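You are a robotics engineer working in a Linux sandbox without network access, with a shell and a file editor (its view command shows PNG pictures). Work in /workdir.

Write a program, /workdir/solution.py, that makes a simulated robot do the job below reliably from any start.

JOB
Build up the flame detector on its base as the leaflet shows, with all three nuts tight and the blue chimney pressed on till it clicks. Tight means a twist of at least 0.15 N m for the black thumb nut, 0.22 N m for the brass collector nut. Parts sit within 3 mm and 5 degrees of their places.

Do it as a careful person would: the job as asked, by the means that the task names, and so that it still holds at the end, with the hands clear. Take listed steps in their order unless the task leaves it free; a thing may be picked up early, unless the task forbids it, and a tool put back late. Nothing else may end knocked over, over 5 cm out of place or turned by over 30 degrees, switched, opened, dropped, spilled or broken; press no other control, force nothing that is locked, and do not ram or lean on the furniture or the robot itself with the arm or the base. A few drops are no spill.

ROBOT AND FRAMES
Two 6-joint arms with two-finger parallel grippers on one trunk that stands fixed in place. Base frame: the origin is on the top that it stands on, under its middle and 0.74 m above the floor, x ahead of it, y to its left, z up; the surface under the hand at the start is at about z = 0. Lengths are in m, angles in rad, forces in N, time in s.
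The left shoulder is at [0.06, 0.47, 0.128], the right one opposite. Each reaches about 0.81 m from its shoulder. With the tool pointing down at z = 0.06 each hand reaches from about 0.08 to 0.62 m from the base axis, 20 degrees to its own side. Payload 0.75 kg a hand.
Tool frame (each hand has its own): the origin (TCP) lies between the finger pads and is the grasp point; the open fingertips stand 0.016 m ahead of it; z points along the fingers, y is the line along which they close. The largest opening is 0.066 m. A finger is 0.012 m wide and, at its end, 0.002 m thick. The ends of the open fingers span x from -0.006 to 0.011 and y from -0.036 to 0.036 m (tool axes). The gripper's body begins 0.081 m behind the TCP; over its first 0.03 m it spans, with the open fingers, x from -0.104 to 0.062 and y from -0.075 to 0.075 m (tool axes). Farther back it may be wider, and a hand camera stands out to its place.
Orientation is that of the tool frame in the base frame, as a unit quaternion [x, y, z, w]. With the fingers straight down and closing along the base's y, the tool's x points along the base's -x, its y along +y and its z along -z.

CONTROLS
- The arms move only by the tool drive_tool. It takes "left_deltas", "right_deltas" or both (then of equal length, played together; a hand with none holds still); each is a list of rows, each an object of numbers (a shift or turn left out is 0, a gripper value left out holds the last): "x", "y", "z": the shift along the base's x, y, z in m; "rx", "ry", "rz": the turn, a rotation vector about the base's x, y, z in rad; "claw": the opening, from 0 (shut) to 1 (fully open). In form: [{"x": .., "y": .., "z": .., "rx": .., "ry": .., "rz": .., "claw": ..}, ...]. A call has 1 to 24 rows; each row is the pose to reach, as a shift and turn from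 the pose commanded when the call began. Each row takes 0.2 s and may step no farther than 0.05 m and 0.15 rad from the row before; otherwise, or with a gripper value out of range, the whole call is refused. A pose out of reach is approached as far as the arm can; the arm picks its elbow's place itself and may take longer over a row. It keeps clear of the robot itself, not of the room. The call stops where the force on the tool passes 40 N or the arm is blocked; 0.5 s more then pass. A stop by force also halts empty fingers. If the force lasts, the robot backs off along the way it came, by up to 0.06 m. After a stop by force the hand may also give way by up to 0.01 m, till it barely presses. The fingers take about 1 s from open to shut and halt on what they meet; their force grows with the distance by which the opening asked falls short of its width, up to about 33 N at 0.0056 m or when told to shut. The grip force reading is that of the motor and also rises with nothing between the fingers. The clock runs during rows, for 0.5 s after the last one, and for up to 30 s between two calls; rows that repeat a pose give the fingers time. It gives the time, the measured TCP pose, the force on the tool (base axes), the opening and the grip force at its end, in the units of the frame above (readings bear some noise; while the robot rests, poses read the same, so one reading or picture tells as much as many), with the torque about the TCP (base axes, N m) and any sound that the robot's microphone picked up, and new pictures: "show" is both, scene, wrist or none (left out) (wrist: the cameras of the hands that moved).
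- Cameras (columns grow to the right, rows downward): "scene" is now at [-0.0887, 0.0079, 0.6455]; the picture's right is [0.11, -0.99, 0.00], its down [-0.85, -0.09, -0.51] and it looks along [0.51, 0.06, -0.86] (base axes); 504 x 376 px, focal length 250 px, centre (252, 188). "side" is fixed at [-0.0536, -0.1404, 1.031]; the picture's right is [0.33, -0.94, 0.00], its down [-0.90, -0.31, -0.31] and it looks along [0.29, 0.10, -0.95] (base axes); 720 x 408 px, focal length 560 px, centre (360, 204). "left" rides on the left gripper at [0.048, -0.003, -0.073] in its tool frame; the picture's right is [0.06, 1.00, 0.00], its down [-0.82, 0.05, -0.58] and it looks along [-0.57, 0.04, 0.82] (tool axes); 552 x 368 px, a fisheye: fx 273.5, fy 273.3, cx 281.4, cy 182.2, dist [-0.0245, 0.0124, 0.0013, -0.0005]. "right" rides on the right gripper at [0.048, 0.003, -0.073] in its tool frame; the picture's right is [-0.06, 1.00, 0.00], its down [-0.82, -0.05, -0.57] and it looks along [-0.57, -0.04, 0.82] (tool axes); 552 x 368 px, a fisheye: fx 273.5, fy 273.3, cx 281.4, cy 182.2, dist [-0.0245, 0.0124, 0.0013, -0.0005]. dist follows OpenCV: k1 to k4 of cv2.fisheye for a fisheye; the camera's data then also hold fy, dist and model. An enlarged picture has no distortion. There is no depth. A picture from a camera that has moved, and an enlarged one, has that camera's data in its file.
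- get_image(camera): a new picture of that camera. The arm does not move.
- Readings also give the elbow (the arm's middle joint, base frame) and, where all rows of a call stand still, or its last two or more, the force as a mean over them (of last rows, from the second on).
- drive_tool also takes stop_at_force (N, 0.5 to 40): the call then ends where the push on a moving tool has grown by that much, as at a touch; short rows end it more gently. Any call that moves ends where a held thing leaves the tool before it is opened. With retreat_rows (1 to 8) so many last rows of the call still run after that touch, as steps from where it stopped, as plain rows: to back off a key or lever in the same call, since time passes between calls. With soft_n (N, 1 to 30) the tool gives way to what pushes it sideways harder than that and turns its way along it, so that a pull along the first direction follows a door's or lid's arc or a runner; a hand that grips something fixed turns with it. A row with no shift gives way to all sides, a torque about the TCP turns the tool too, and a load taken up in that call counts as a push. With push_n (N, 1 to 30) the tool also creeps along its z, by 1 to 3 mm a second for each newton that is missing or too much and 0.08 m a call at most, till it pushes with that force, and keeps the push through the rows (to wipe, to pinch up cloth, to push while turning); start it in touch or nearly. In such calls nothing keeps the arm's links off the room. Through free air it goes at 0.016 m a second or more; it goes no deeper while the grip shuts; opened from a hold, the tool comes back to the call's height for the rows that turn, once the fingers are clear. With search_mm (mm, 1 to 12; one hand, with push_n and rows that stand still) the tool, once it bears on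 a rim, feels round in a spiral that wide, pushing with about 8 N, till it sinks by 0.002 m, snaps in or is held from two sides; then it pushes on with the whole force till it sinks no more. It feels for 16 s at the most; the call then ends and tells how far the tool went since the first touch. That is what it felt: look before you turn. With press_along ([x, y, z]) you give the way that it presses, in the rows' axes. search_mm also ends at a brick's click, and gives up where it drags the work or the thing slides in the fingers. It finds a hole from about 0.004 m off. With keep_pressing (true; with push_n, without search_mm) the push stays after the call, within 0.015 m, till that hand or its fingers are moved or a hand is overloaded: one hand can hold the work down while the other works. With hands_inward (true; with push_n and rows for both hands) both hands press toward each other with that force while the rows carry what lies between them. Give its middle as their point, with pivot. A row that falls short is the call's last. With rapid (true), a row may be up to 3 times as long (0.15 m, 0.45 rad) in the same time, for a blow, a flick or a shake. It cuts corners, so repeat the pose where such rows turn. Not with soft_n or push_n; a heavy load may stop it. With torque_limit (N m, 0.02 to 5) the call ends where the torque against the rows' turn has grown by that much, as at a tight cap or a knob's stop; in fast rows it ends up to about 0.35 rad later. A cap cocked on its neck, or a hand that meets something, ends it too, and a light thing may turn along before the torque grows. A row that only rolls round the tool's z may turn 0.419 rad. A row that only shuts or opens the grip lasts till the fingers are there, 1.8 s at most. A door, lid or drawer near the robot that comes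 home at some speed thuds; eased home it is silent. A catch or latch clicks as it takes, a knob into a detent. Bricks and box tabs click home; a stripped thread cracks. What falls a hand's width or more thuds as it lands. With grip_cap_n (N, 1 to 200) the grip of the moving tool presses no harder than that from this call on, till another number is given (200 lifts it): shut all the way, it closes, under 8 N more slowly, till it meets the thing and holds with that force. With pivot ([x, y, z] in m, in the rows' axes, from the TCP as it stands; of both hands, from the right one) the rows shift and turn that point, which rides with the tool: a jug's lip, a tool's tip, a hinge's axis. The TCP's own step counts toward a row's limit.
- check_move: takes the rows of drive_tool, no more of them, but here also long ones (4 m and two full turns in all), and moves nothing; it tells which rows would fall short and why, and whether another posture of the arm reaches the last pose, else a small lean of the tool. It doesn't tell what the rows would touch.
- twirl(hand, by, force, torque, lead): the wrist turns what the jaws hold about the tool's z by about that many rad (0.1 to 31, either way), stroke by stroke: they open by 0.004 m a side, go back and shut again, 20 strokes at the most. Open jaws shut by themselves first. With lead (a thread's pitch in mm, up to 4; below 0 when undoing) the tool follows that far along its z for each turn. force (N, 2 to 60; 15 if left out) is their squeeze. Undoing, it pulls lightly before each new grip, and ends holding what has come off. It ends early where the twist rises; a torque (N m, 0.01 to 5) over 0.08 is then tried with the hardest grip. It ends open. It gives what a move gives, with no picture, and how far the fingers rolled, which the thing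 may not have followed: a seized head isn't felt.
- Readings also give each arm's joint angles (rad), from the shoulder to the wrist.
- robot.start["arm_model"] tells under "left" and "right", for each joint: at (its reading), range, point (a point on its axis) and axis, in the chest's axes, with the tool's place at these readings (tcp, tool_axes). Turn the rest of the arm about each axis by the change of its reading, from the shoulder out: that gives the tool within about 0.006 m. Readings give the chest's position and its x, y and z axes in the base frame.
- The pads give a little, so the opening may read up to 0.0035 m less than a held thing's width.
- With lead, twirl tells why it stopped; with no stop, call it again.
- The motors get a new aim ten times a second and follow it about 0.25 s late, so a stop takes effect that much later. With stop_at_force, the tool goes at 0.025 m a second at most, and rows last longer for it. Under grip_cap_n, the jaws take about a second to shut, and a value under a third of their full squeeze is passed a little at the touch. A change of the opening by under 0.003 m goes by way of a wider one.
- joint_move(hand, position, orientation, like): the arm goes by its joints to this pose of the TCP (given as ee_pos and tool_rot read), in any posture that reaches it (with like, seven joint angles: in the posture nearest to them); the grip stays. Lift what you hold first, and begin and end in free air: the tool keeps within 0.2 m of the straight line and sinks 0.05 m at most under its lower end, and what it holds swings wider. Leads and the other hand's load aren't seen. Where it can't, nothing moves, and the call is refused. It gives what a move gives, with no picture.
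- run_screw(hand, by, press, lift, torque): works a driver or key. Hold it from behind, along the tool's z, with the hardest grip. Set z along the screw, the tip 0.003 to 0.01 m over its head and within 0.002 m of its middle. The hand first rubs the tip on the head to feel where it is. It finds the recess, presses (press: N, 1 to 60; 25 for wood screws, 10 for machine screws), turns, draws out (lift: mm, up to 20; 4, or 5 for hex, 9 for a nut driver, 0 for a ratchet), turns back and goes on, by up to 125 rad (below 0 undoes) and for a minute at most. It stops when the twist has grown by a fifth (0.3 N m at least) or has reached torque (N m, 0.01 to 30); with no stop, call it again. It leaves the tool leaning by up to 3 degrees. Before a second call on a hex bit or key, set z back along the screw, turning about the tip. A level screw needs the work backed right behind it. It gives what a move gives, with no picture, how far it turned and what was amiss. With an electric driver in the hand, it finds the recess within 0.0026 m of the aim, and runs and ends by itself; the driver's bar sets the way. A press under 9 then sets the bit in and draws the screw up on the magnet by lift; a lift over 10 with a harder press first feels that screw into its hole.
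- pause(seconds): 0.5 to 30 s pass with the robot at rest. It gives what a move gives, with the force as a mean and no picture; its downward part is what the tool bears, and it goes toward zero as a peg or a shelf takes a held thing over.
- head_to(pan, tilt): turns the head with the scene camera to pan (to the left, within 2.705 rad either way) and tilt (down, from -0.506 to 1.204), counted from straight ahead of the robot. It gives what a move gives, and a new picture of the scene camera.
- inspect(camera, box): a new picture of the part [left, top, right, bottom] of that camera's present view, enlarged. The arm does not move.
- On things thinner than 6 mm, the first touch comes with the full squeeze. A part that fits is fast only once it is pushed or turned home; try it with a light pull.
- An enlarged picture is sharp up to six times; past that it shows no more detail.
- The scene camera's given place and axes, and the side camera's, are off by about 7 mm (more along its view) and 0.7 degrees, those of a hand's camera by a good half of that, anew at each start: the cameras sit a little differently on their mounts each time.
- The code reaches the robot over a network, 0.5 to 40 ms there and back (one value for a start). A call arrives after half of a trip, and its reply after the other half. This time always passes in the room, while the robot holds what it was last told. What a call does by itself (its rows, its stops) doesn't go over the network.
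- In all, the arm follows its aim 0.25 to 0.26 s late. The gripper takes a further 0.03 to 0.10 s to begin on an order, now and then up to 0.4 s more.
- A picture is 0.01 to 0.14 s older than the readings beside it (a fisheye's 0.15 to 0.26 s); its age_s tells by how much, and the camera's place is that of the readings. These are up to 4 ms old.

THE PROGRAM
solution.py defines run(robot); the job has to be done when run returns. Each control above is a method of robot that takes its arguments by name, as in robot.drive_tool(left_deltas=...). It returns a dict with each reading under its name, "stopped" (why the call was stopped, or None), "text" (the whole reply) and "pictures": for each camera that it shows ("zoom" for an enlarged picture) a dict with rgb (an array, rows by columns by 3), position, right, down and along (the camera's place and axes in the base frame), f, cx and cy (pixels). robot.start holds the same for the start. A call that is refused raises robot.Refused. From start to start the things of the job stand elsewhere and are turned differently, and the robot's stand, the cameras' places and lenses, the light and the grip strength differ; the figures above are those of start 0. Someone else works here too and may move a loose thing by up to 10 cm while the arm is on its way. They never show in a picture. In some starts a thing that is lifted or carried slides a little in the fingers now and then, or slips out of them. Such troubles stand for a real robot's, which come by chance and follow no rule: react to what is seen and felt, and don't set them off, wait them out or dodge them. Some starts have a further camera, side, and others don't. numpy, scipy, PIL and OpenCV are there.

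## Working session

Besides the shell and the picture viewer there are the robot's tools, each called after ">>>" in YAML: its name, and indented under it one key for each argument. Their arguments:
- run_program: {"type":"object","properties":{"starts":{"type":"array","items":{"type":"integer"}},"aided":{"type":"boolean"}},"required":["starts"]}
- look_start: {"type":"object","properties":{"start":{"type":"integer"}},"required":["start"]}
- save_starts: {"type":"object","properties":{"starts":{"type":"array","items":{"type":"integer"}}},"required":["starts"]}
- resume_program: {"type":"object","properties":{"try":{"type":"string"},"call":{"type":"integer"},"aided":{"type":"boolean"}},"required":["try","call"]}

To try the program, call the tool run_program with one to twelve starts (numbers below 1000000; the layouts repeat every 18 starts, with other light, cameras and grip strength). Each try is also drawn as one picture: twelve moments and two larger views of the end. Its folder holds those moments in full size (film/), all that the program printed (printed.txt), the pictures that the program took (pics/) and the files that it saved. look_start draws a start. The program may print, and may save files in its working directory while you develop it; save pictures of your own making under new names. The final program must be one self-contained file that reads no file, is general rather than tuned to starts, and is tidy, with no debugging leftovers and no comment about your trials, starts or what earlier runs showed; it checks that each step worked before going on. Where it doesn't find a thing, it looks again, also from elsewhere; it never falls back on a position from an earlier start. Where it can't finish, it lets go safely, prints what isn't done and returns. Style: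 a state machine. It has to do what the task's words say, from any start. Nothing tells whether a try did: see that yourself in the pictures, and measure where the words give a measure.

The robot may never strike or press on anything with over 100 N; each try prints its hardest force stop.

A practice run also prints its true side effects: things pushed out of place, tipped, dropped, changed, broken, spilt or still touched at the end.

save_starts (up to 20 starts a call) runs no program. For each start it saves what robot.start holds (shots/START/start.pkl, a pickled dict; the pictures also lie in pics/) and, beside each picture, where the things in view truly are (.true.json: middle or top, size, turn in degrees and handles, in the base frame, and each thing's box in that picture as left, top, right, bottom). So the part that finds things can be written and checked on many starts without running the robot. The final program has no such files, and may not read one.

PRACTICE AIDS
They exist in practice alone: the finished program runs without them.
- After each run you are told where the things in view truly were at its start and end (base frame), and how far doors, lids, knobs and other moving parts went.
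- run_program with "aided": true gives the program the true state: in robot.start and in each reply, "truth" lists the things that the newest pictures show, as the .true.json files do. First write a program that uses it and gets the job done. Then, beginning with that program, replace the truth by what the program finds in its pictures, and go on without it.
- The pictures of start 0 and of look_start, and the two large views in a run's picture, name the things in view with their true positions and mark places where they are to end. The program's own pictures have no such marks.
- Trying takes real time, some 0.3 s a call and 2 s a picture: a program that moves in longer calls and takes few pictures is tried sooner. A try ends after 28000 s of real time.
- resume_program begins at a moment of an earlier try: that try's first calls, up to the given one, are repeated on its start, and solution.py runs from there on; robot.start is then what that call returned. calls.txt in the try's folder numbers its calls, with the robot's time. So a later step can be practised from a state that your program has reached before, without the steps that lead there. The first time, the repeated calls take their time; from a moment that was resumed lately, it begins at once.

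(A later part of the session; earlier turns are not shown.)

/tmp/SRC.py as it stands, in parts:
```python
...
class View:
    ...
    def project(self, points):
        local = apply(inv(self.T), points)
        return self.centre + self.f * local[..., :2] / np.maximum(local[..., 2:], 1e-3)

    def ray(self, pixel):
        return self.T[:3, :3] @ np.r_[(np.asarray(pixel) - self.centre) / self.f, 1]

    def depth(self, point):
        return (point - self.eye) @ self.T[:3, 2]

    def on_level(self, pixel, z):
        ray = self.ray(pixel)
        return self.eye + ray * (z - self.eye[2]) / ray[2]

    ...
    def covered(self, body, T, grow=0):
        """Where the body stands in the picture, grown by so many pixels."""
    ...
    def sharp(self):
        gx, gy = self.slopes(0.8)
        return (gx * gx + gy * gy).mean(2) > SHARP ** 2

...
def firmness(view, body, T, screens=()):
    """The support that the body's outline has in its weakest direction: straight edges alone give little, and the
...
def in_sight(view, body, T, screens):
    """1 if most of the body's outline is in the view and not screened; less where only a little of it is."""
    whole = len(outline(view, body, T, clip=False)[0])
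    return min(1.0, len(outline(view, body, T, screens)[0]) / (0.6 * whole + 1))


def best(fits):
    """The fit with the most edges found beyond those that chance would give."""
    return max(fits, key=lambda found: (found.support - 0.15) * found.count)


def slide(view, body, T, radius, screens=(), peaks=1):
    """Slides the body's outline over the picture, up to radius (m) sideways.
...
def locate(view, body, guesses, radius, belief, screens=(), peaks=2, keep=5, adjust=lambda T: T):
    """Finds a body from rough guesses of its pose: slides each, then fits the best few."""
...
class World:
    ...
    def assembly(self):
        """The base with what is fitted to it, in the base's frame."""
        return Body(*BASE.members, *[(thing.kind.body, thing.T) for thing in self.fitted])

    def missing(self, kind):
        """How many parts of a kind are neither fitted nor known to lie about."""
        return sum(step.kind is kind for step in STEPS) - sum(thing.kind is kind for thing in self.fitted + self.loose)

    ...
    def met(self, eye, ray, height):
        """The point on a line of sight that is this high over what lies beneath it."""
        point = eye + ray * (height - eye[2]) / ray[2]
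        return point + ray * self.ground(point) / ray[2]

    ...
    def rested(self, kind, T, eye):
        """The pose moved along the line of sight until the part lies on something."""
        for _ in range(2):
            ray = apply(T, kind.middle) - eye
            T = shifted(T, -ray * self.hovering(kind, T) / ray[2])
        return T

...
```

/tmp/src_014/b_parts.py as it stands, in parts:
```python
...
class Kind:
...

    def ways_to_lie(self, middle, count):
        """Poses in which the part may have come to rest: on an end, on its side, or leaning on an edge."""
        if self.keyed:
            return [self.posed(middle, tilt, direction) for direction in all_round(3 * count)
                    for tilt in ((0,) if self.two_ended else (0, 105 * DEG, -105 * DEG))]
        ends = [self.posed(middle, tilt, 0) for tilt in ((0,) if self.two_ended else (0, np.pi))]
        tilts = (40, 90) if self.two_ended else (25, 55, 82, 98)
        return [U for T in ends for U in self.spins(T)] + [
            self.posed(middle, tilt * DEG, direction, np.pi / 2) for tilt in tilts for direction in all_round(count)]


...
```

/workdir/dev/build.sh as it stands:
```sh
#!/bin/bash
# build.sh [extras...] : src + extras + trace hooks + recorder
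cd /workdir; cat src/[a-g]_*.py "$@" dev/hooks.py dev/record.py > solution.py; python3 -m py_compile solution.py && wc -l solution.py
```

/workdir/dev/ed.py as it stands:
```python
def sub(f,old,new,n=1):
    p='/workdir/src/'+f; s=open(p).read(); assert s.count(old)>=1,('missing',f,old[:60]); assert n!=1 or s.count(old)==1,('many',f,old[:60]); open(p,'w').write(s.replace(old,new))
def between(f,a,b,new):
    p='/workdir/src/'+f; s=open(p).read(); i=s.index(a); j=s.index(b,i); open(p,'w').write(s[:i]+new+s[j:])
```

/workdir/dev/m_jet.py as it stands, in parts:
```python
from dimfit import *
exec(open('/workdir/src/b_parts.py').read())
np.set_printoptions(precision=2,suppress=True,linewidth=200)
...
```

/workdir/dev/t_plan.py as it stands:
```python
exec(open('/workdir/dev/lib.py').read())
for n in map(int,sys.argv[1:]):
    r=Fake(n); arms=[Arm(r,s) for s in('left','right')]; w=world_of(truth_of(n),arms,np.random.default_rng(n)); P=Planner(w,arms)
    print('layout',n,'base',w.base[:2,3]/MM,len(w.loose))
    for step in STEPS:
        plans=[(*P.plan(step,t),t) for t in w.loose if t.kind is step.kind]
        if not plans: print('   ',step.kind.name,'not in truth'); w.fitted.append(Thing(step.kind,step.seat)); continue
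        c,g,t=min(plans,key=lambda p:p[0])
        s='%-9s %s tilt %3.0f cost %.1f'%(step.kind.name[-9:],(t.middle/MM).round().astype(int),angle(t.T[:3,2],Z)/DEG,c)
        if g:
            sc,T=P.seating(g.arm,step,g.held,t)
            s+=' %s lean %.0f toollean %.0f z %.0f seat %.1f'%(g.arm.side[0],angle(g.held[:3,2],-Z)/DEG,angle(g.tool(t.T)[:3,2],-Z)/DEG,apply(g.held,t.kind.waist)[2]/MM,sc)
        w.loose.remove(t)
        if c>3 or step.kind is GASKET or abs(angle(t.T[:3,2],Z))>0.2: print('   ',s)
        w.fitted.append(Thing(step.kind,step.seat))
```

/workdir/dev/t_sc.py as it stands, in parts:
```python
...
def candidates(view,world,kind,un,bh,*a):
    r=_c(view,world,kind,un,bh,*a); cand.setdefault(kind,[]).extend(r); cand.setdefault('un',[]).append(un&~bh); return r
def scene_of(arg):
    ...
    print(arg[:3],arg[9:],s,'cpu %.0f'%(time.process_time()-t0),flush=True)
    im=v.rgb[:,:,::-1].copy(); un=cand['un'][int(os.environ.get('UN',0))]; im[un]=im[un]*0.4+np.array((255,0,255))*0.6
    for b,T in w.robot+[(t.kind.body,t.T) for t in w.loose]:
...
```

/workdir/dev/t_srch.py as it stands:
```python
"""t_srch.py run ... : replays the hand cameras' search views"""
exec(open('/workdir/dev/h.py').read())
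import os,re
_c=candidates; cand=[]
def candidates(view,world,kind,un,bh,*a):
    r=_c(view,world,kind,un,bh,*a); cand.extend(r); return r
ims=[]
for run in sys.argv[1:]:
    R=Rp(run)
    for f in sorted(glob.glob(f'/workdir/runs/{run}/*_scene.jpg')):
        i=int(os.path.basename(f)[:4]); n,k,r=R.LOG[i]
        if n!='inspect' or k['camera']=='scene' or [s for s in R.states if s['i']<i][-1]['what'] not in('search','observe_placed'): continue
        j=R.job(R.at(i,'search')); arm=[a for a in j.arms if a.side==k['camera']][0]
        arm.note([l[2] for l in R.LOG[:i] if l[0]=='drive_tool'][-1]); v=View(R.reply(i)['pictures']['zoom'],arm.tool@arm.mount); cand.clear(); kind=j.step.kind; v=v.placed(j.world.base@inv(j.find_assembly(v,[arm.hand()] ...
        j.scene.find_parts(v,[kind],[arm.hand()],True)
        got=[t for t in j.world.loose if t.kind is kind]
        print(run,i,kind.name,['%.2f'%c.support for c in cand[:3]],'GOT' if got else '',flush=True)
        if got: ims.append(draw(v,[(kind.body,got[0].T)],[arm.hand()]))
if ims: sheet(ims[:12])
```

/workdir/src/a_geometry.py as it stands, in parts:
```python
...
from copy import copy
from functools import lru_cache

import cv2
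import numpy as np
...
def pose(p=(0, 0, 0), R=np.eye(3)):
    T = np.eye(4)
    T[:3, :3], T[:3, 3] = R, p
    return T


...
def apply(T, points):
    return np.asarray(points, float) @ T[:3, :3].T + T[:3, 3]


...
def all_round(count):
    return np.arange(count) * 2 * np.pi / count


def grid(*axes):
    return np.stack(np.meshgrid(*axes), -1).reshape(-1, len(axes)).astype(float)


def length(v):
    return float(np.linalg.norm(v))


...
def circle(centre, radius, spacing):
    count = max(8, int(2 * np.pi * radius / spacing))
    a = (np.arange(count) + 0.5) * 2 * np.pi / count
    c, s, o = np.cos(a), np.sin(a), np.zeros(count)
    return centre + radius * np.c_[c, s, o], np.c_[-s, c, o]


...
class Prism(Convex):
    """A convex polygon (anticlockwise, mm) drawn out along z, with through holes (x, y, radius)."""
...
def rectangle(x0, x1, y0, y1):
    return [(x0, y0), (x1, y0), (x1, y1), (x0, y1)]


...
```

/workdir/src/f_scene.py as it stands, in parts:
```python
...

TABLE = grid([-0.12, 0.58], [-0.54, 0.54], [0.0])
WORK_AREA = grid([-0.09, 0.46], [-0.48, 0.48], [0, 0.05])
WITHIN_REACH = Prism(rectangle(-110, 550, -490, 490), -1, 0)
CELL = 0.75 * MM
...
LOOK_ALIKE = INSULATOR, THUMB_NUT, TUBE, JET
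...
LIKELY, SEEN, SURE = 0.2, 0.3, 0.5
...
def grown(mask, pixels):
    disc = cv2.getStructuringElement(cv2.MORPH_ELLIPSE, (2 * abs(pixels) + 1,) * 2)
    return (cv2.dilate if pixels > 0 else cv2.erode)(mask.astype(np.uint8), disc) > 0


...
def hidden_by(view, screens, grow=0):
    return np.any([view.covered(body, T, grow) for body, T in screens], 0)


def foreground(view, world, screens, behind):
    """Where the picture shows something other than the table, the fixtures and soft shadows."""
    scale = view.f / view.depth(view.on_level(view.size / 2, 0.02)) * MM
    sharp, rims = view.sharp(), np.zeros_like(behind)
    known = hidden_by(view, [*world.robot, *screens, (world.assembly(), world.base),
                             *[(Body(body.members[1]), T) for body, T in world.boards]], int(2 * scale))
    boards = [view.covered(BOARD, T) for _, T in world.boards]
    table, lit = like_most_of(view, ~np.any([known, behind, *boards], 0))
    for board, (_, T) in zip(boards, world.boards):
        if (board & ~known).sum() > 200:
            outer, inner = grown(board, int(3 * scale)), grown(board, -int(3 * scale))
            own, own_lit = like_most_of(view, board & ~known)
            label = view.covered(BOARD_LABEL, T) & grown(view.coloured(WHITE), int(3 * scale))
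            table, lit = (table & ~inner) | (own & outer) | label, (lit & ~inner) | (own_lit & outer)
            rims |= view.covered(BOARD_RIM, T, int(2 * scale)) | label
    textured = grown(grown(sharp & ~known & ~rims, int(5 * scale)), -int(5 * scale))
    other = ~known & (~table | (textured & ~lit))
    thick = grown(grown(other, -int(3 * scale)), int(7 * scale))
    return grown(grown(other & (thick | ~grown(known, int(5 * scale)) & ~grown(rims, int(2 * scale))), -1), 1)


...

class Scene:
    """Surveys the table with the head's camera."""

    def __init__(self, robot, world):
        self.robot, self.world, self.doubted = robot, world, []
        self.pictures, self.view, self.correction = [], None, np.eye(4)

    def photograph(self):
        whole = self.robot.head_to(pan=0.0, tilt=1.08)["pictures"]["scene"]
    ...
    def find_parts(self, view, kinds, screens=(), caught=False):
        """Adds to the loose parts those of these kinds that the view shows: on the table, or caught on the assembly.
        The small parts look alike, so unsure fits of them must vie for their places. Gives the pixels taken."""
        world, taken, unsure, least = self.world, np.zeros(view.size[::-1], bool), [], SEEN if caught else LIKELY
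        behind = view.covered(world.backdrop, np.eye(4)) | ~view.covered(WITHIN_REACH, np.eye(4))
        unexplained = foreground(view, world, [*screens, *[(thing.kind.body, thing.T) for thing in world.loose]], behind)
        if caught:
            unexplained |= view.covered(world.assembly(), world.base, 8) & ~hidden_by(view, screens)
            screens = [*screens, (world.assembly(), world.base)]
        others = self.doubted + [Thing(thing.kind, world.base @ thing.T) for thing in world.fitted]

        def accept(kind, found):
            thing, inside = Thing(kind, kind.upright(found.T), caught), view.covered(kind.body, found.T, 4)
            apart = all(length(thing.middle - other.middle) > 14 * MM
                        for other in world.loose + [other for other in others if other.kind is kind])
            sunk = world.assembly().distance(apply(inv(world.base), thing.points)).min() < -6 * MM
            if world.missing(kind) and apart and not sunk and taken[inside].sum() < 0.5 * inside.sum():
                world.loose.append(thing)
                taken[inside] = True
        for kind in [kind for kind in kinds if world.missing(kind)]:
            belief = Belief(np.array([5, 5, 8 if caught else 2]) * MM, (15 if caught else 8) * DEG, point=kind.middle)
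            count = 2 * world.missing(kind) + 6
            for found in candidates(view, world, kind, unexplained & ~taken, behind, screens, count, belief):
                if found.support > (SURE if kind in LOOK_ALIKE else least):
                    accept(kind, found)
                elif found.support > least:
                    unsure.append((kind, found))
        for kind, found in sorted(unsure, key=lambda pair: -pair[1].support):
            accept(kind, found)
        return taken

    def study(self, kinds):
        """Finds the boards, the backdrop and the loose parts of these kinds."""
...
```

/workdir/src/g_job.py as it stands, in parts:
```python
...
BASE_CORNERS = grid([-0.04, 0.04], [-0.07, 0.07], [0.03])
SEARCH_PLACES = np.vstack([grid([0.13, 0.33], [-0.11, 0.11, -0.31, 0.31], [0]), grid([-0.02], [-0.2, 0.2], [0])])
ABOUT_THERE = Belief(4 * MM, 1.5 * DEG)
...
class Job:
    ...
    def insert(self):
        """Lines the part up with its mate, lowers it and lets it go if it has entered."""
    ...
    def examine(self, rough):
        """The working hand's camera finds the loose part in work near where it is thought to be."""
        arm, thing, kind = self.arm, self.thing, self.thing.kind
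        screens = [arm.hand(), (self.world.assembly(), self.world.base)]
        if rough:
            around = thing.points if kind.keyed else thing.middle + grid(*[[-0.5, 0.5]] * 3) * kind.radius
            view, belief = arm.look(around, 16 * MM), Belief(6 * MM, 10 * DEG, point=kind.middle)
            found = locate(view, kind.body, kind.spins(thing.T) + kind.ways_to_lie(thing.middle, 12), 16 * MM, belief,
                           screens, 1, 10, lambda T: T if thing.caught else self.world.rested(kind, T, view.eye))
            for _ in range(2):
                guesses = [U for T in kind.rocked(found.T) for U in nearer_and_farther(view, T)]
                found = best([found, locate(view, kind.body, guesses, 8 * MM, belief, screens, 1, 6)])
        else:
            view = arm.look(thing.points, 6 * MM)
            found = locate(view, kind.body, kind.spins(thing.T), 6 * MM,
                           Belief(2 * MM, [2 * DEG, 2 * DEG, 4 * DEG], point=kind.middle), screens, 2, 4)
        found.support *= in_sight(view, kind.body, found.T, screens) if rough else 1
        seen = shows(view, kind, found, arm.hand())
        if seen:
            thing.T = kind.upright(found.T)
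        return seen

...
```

View /tmp/m.png

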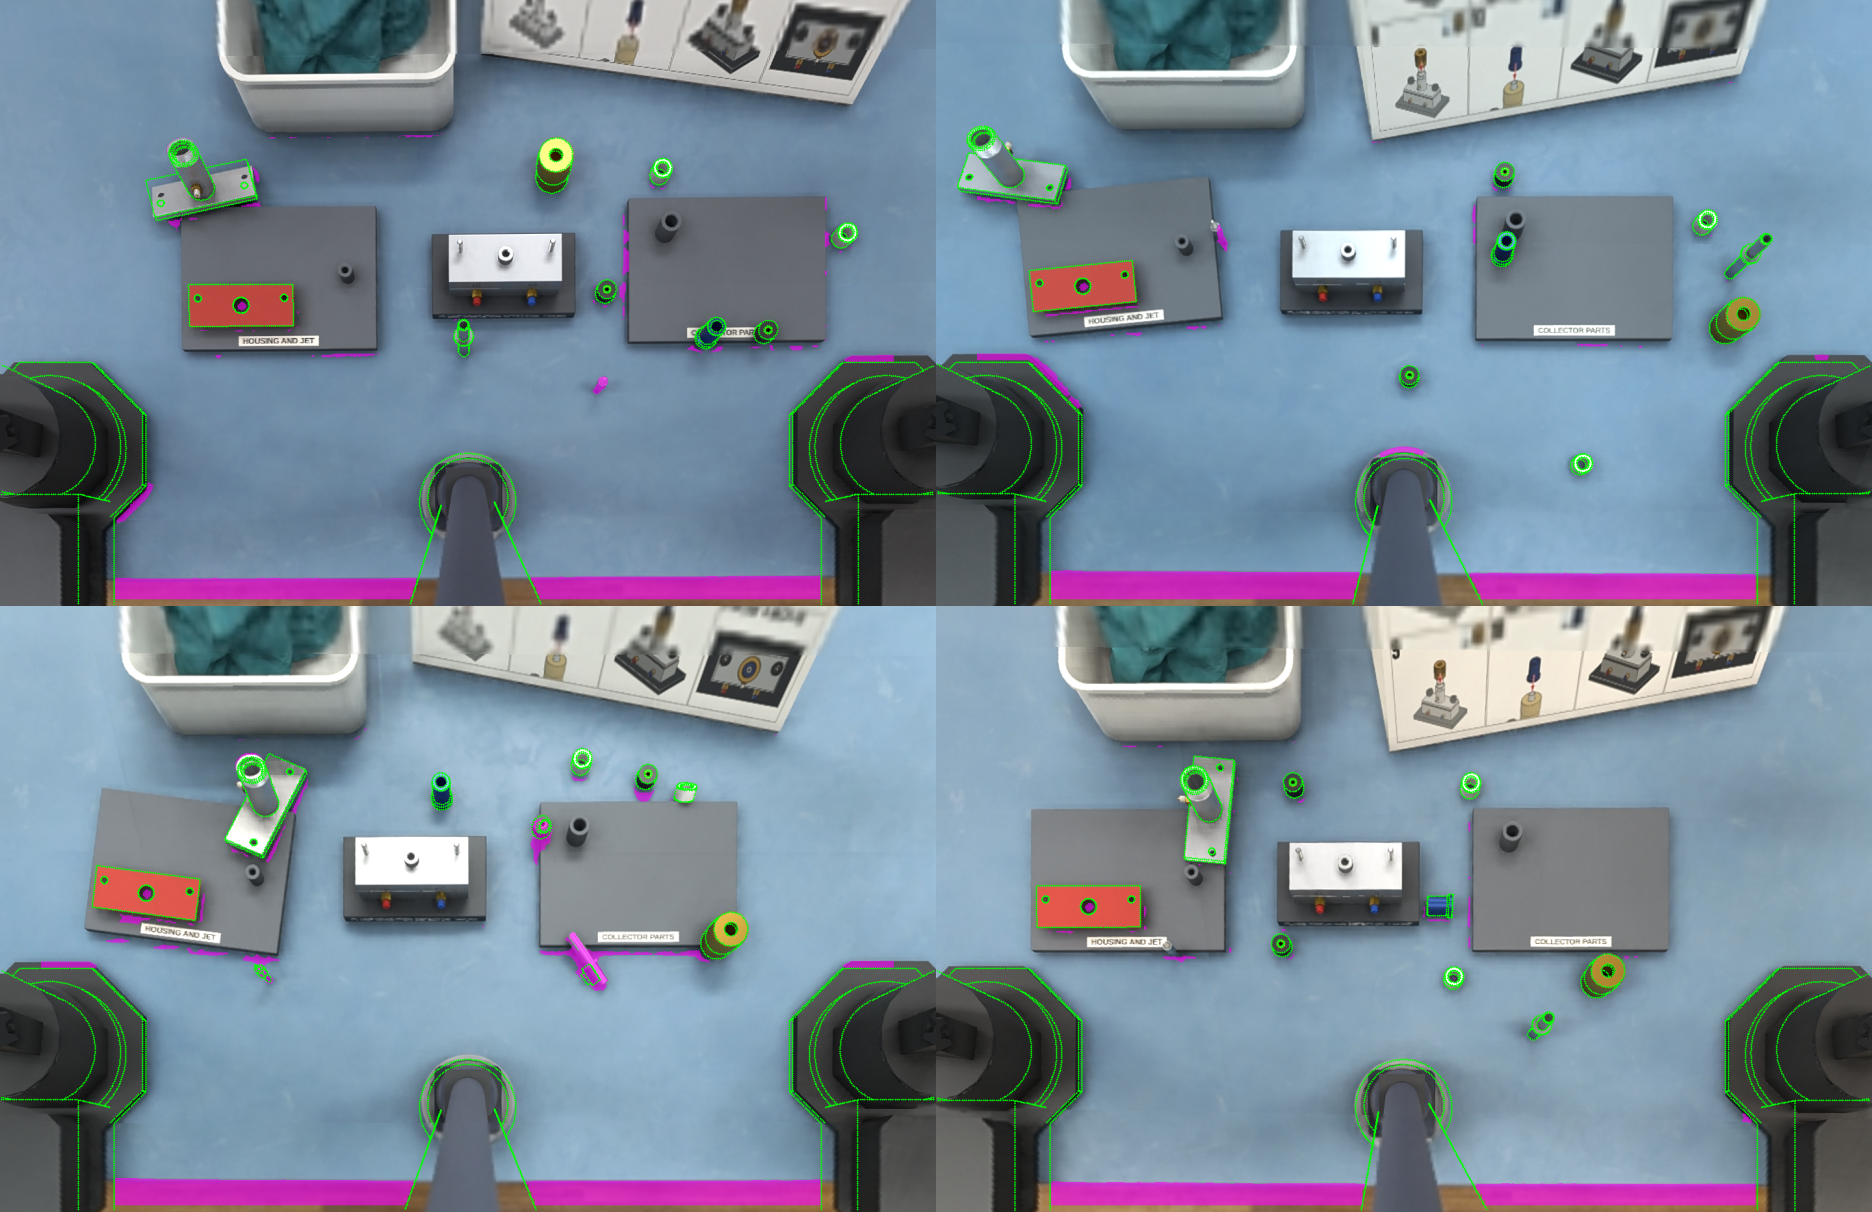

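```bash
cd /workdir && python3 - <<'E'
import sys; sys.path.insert(0,'dev')
from ed import *
sub('f_scene.py','''TABLE = grid([-0.12, 0.58], [-0.54, 0.54], [0.0])
WORK_AREA = grid([-0.09, 0.46], [-0.48, 0.48], [0, 0.05])
WITHIN_REACH = Prism(rectangle(-110, 550, -490, 490), -1, 0)''','''TABLE = grid([-0.09, 0.58], [-0.54, 0.54], [0.0])
WORK_AREA = grid([-0.07, 0.46], [-0.48, 0.48], [0, 0.05])
WITHIN_REACH = Prism(rectangle(-70, 550, -490, 490), -1, 0)''')
sub('g_job.py','grid([-0.02], [-0.2, 0.2], [0])','grid([0.02], [-0.2, 0.2], [0])')
sub('f_scene.py','''    """Where the picture shows something other than the table, the fixtures and soft shadows."""''',
'''    """Where the picture shows something other than the table, the fixtures and soft shadows; and where it shows
    anything that is known to stand up from the table."""''')
sub('f_scene.py','''& ~grown(rims, int(2 * scale))), -1), 1)
''','''& ~grown(rims, int(2 * scale))), -1), 1), known
''')
between('f_scene.py','def candidates(','class Scene:','''def patches(view, world, kind, pixels):
    """The places round which there are most of these pixels, for parts of this kind."""
    size = int(1.3 * kind.radius * view.f / view.depth(view.on_level(view.size / 2, 0.02))) | 1
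    heat = cv2.GaussianBlur((pixels & grown(view.sharp(), size // 8)).astype(np.float32), (0, 0), size / 3)
    for _ in range(9):
        _, warmth, _, pixel = cv2.minMaxLoc(heat)
        if warmth > 0.04:
            cv2.circle(heat, pixel, size * 4 // 5, 0, -1)
            yield world.met(view.eye, view.ray(pixel), kind.middle[2])


def standing(view, world, kind, pixels):
    """The places among these pixels where the outline of a standing part of this kind fits best."""
    hits, cell = [], 60
    for column, row in grid(*[np.arange(0, size, cell) for size in view.size]).astype(int):
        if not kind.keyed and pixels[row:row + cell, column:column + cell].mean() > 0.01:
            middle = world.met(view.eye, view.ray(np.array([column, row]) + cell / 2), kind.middle[2])
            hits += slide(view, kind.body, pose(middle - kind.middle), 0.6 * cell * view.depth(middle) / view.f, peaks=2)
    places = []
    for _, T in sorted(hits, key=lambda hit: -hit[0]):
        middle = apply(T, kind.middle)
        column, row = np.clip(view.project(middle), 0, view.size - 1).astype(int)
        if len(places) < 6 and pixels[row, column] and all(length(middle - other) > 0.01 for other in places):
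            places.append(middle)
            yield middle


def candidates(view, world, kind, unexplained, free, screens, belief):
    """Fits of a kind of part, first where something unexplained has its colour, then at any free place."""
    coloured = view.coloured(kind.colour)
    for middle in chain(patches(view, world, kind, coloured & unexplained),
                        standing(view, world, kind, grown(coloured, 2) & free)):
        found = locate(view, kind.body, kind.ways_to_lie(middle), 0.7 * kind.radius, belief, screens, 1, 6,
                       lambda T: world.rested(kind, T, view.eye))
        inside = view.covered(kind.body, found.T)
        filled = [min(1.0, (coloured & mask)[inside].sum() / (0.45 * inside.sum() + 1)) for mask in (unexplained, free)]
        found.support = (found.support + 2 * firmness(view, kind.body, found.T, screens)) / 3
        found.support *= max(filled[0], 0.7 * filled[1]) * in_sight(view, kind.body, found.T, screens)
        yield found


''')
between('f_scene.py','''        unexplained = foreground(''','''        others = self.doubted''','''        loose = [(thing.kind.body, thing.T) for thing in world.loose]
        unexplained, known = foreground(view, world, [*screens, *loose], behind)
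        if caught:
            unexplained = view.covered(world.assembly(), world.base, 8) & ~hidden_by(view, screens)
            screens, known = [*screens, (world.assembly(), world.base)], ~unexplained
''')
between('f_scene.py','''            count = 2 * world.missing(kind) + 6''','''        return taken

''','''            for found in candidates(view, world, kind, unexplained & ~behind & ~taken, ~known & ~behind & ~taken,
                                    screens, belief):
                if found.support > SURE:
                    accept(kind, found)
                elif found.support > least:
                    unsure.append((kind, found))
                if not world.missing(kind):
                    break
            while unsure and (kind not in LOOK_ALIKE or kind is kinds[-1]):
                unsure.sort(key=lambda pair: pair[1].support)
                accept(*unsure.pop())
''')
sub('f_scene.py','''        for kind in [kind for kind in kinds if world.missing(kind)]:
''','''        kinds = [kind for kind in kinds if world.missing(kind)]
        for kind in kinds:
''')
sub('a_geometry.py','from functools import lru_cache\n','from functools import lru_cache\nfrom itertools import chain\n')
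sub('b_parts.py','def ways_to_lie(self, middle, count):','def ways_to_lie(self, middle):')
sub('b_parts.py','for direction in all_round(3 * count)','for direction in all_round(36)')
sub('b_parts.py','''        tilts = (40, 90) if self.two_ended else (25, 55, 82, 98)
''','''        tilts = (40, 90) if self.two_ended else (25, 55, 82, 98)
        count = 30 if self.radius > 2 * self.width else 12
''')
sub('g_job.py','kind.ways_to_lie(thing.middle, 12)','kind.ways_to_lie(thing.middle)')
s=open('dev/t_sc.py').read()
s=s.replace("    r=_c(view,world,kind,un,bh,*a); cand.setdefault(kind,[]).extend(r); cand.setdefault('un',[]).append(un&~bh); return r","    cand.setdefault('un',[]).append(un)\n    for f in _c(view,world,kind,un,bh,*a): cand.setdefault(kind,[]).append(f); yield f")
s=s.replace("un=cand['un'][int(os.environ.get('UN',0))]","un=cand['un'][int(os.environ.get('UN',-1))]")
open('dev/t_sc.py','w').write(s)
s=open('dev/t_srch.py').read()
s=s.replace("    r=_c(view,world,kind,un,bh,*a); cand.extend(r); return r","    for f in _c(view,world,kind,un,bh,*a): cand.append(f); cand.sort(key=lambda f:-f.support); yield f")
open('dev/t_srch.py','w').write(s)
E
cat > dev/all_sc.sh <<'E'
cd /workdir
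(python3 dev/t_sc.py 014_start25 014_start25:264 014_start25:285 014_start32 014_start27 014_start27:499 014_start20 014_start23 014_start28 014_start29 > /tmp/a.txt 2>&1 &
python3 dev/t_sc.py 014_start34 013_start0 013_start1 013_start3 013_start4 013_start6 013_start7 013_start12 013_start13 > /tmp/b.txt 2>&1; wait); cat /tmp/a.txt /tmp/b.txt
E
bash dev/all_sc.sh
```

```text
014 25  gas 85/00 nut 56/00 chi 62/00 hou 47/12 ins 55,53/00 nut 67,67/30 tub 26/38 jet 52/33 cpu 28
014 25:264  gas /00 nut 56/00 chi 65/00 hou /00 ins 57,56/00 nut 44,25/37 tub 29/39 jet /00 cpu 17
014 25:285  gas /00 nut 56/00 chi 65/00 hou /00 ins 57,55/00 nut 44,26/37 tub 28/39 jet /00 cpu 16
014 32  gas 87/00 nut 59/00 chi 50/00 hou 56/00 ins 65,63/00 nut 75,68/00 tub 59/00 jet 32/22 cpu 15
014 27  gas 90/00 nut 56/00 chi 71/00 hou 71/00 ins 75,72/00 nut 78,78/00 tub 65/00 jet 58/00 cpu 5
014 27:499  gas /00 nut 55/00 chi 71/00 hou /00 ins 41,41/20 nut /00 tub /00 jet /00 cpu 5
014 20  gas 86/00 nut 66/00 chi 60/00 hou 53/00 ins 72,71/00 nut 78,74/00 tub 62/00 jet 69/00 cpu 6
014 23  gas 88/00 nut 61/00 chi 71/00 hou 69/00 ins 69,67/00 nut 77,68/00 tub 62/00 jet 53/00 cpu 5
014 28  gas 86/00 nut 61/00 chi 62/00 hou 63/00 ins 72,62/00 nut 76,56/00 tub 52/00 jet 63/00 cpu 5
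014 29  gas 76/00 nut 53/00 chi 71/00 hou 53/00 ins 68,66/00 nut 76,74/00 tub 56/00 jet 64/16 cpu 7
014 34  gas 87/00 nut 74/00 chi 70/00 hou 59/00 ins 69,67/00 nut 71,67/00 tub 56/00 jet 57/00 cpu 7
013 0  gas 91/00 nut 59/00 chi 72/00 hou 52/00 ins 75,60/00 nut 80,74/00 tub 50/00 jet 66/14 cpu 11
013 1  gas 88/00 nut 56/00 chi 66/00 hou 42/18 ins 71,67/00 nut 74,64/00 tub 62/00 jet 52/11 cpu 10
013 3  gas 89/00 nut 59/00 chi 76/00 hou 73/00 ins 74,55/00 nut 74,65/00 tub 53/00 jet 59/00 cpu 7
013 4  gas 83/00 nut 58/00 chi 66/00 hou 52/00 ins 68,67/00 nut 62,50/00 tub 53/00 jet 64/11 cpu 10
013 6  gas 84/00 nut 54/00 chi 52/00 hou 44/13 ins 64,59/00 nut 67,65/00 tub 53/00 jet 50/08 cpu 13
013 7  gas 87/00 nut 58/00 chi 64/00 hou 51/00 ins 64,63/00 nut 66,66/00 tub 28/21 jet 62/22 cpu 16
013 12  gas 83/00 nut 58/00 chi 70/00 hou 59/00 ins 65,62/00 nut 76,66/00 tub 52/00 jet 50/11 cpu 13
013 13  gas 77/00 nut 57/00 chi 64/00 hou 58/00 ins 65,63/00 nut 61,60/00 tub 49/15 jet 39/26 cpu 20
```

```bash
cd /workdir && cat dev/t_exam.py; (python3 dev/t_plan.py 4 6 7 8 > /tmp/a.txt 2>&1 & python3 dev/t_plan.py 13 14 15 16 17 > /tmp/b.txt 2>&1; wait); cat /tmp/a.txt /tmp/b.txt | grep -v "red gasket"
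```

```text
exec(open('/workdir/dev/h.py').read())
last={}; _shows=shows; ims=[]
def shows(view,kind,found,screens,*a): last.update(v=view,f=found,s=screens); return _shows(view,kind,found,screens,*a)
for arg in sys.argv[1:]:
    run,*sel=arg.split(':'); R=Rp(run)
    for st in R.states:
        if not st['what'].startswith('examine') or (sel and str(st['i']+1) not in sel) or (not sel and st['what']=='examine0'): continue
        j=R.job(st); k=j.thing.kind; t0=time.process_time(); ok=j.examine(st['what']=='examine1'); f=last['f']; m=apply(f.T,k.middle); t=R.truth(k.name,m)
        print(run,st['i']+1,k.name[-8:],ok,'%.2f'%f.support,'err',(m-t[0])/MM,'tilt %.0f/%d'%(angle(f.T[:3,2],Z)/DEG,t[2]),'hover %.1f'%(j.world.hovering(k,f.T)/MM),'cpu %.1f'%(time.process_time()-t0))
        ims.append(draw(last['v'],[(k.body,f.T)],last['s']))
sheet(ims[:12])
layout 4 base [255.  60.] 10
    ed gasket [224 348  19] tilt   0 cost 2.5 l lean 0 toollean 0 z 10 seat 0.9
    thumb nut [ 349 -320   11] tilt  90 cost 9.7 r lean 90 toollean 0 z 12 seat inf
layout 6 base [255.  10.] 10
    ed gasket [221 304  19] tilt   0 cost 2.5 l lean 0 toollean 0 z 10 seat 0.9
    insulator [ 173 -204   12] tilt  44 cost 3.0 r lean 12 toollean 32 z 13 seat 0.1
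    ector nut [ 328 -369   22] tilt  18 cost 1.5 r lean 0 toollean 18 z 9 seat 1.3
    e chimney [ 240 -389   11] tilt  95 cost 7.0 r lean 60 toollean 35 z 12 seat 3.4
layout 7 base [255.  60.] 10
    ed gasket [234 357  19] tilt   0 cost 2.5 l lean 0 toollean 0 z 10 seat 0.9
    thumb nut [ 367 -199    7] tilt   0 cost 4.0 r lean 24 toollean 24 z 12 seat 3.2
    ctor tube [ 163 -133   12] tilt 101 cost 10.5 r lean 75 toollean 26 z 12 seat 5.3
    insulator [ 348 -241   11] tilt  39 cost 3.9 r lean 36 toollean 10 z 13 seat 1.4
layout 8 base [255.  60.] 10
    ed gasket [224 348  19] tilt   0 cost 2.5 l lean 0 toollean 0 z 10 seat 0.9
    ector nut [375 -84  19] tilt  90 cost 7.9 l lean 60 toollean 30 z 9 seat 5.3
layout 13 base [255.  60.] 10
    ed gasket [237 367  19] tilt   0 cost 2.5 l lean 0 toollean 0 z 10 seat 0.9
    thumb nut [304 -63  11] tilt  90 cost 12.5 r lean 75 toollean 21 z 12 seat inf
    ector nut [ 356 -211   22] tilt  20 cost 2.0 r lean 12 toollean 8 z 9 seat 1.8
layout 14 base [255.  60.] 10
    ed gasket [224 348  19] tilt   0 cost 2.5 l lean 0 toollean 0 z 10 seat 0.9
    e chimney [229 -43  11] tilt  95 cost 6.7 r lean 60 toollean 35 z 12 seat 3.5
layout 15 base [255. -40.] 10
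    ed gasket [219 244  19] tilt   0 cost 2.5 l lean 0 toollean 0 z 10 seat 0.9
    ector nut [ 148 -323   18] tilt  90 cost 12.1 r lean 90 toollean 0 z 9 seat 10.9
layout 16 base [255.  60.] 10
    ed gasket [224 348  19] tilt   0 cost 2.5 l lean 0 toollean 0 z 10 seat 0.9
    thumb nut [ 364 -293    7] tilt   0 cost 4.1 r lean 24 toollean 24 z 12 seat 3.2
layout 17 base [255.  60.] 10
    ed gasket [224 348  19] tilt   0 cost 2.5 l lean 0 toollean 0 z 10 seat 0.9
    ector nut [ 363 -133   22] tilt  16 cost 1.6 r lean 12 toollean 4 z 9 seat 1.4
```

```bash
cd /workdir && sed -i "s/ims.append(draw(last\['v'\],\[(k.body,f.T)\],last\['s'\]))/ims.append(draw(last['v'],[(k.body,f.T)],[last['s']]))/" dev/t_exam.py && (python3 dev/t_exam.py 013_start0 013_start1 013_start13 > /tmp/a.txt 2>&1 & python3 dev/t_exam.py 014_start28 014_start23 013_start4 > /tmp/b.txt 2>&1; wait); cat /tmp/a.txt /tmp/b.txt | awk '{print}' | sed 's/_start/ /; s/  */ /g' | awk '/False/||$0~/ 0\.[0-4][0-9] err/||/Error|Traceback/{print} {n++} END{print n,"exams"}'
```

```text
013 1 35 lame jet True 0.49 err [ 2.4 1.4 -0.2] tilt 1/0 hover 0.1 cpu 3.1
014 28 35 lame jet True 0.49 err [1.3 0.3 0.9] tilt 1/0 hover 1.2 cpu 2.8
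014 28 512 ctor nut False 0.16 err [31.9 17.5 5.8] tilt 92/0 hover 4.0 cpu 3.1
014 28 514 ctor nut True 0.42 err [32.7 70.5 25.8] tilt 51/0 hover 18.1 cpu 3.5
014 23 34 lame jet True 0.48 err [-7.6 0.4 -2.7] tilt 1/0 hover -2.4 cpu 3.1
013 4 33 lame jet True 0.46 err [ 7.5 -0.5 -3.1] tilt 1/0 hover -2.7 cpu 2.5
66 exams
```

```bash
cd /workdir && bash dev/build.sh && free -m
```

```text
2353 solution.py
               total        used        free      shared  buff/cache   available
Mem:            3987         415        3303          13         501        3572
Swap:              0           0           0
```

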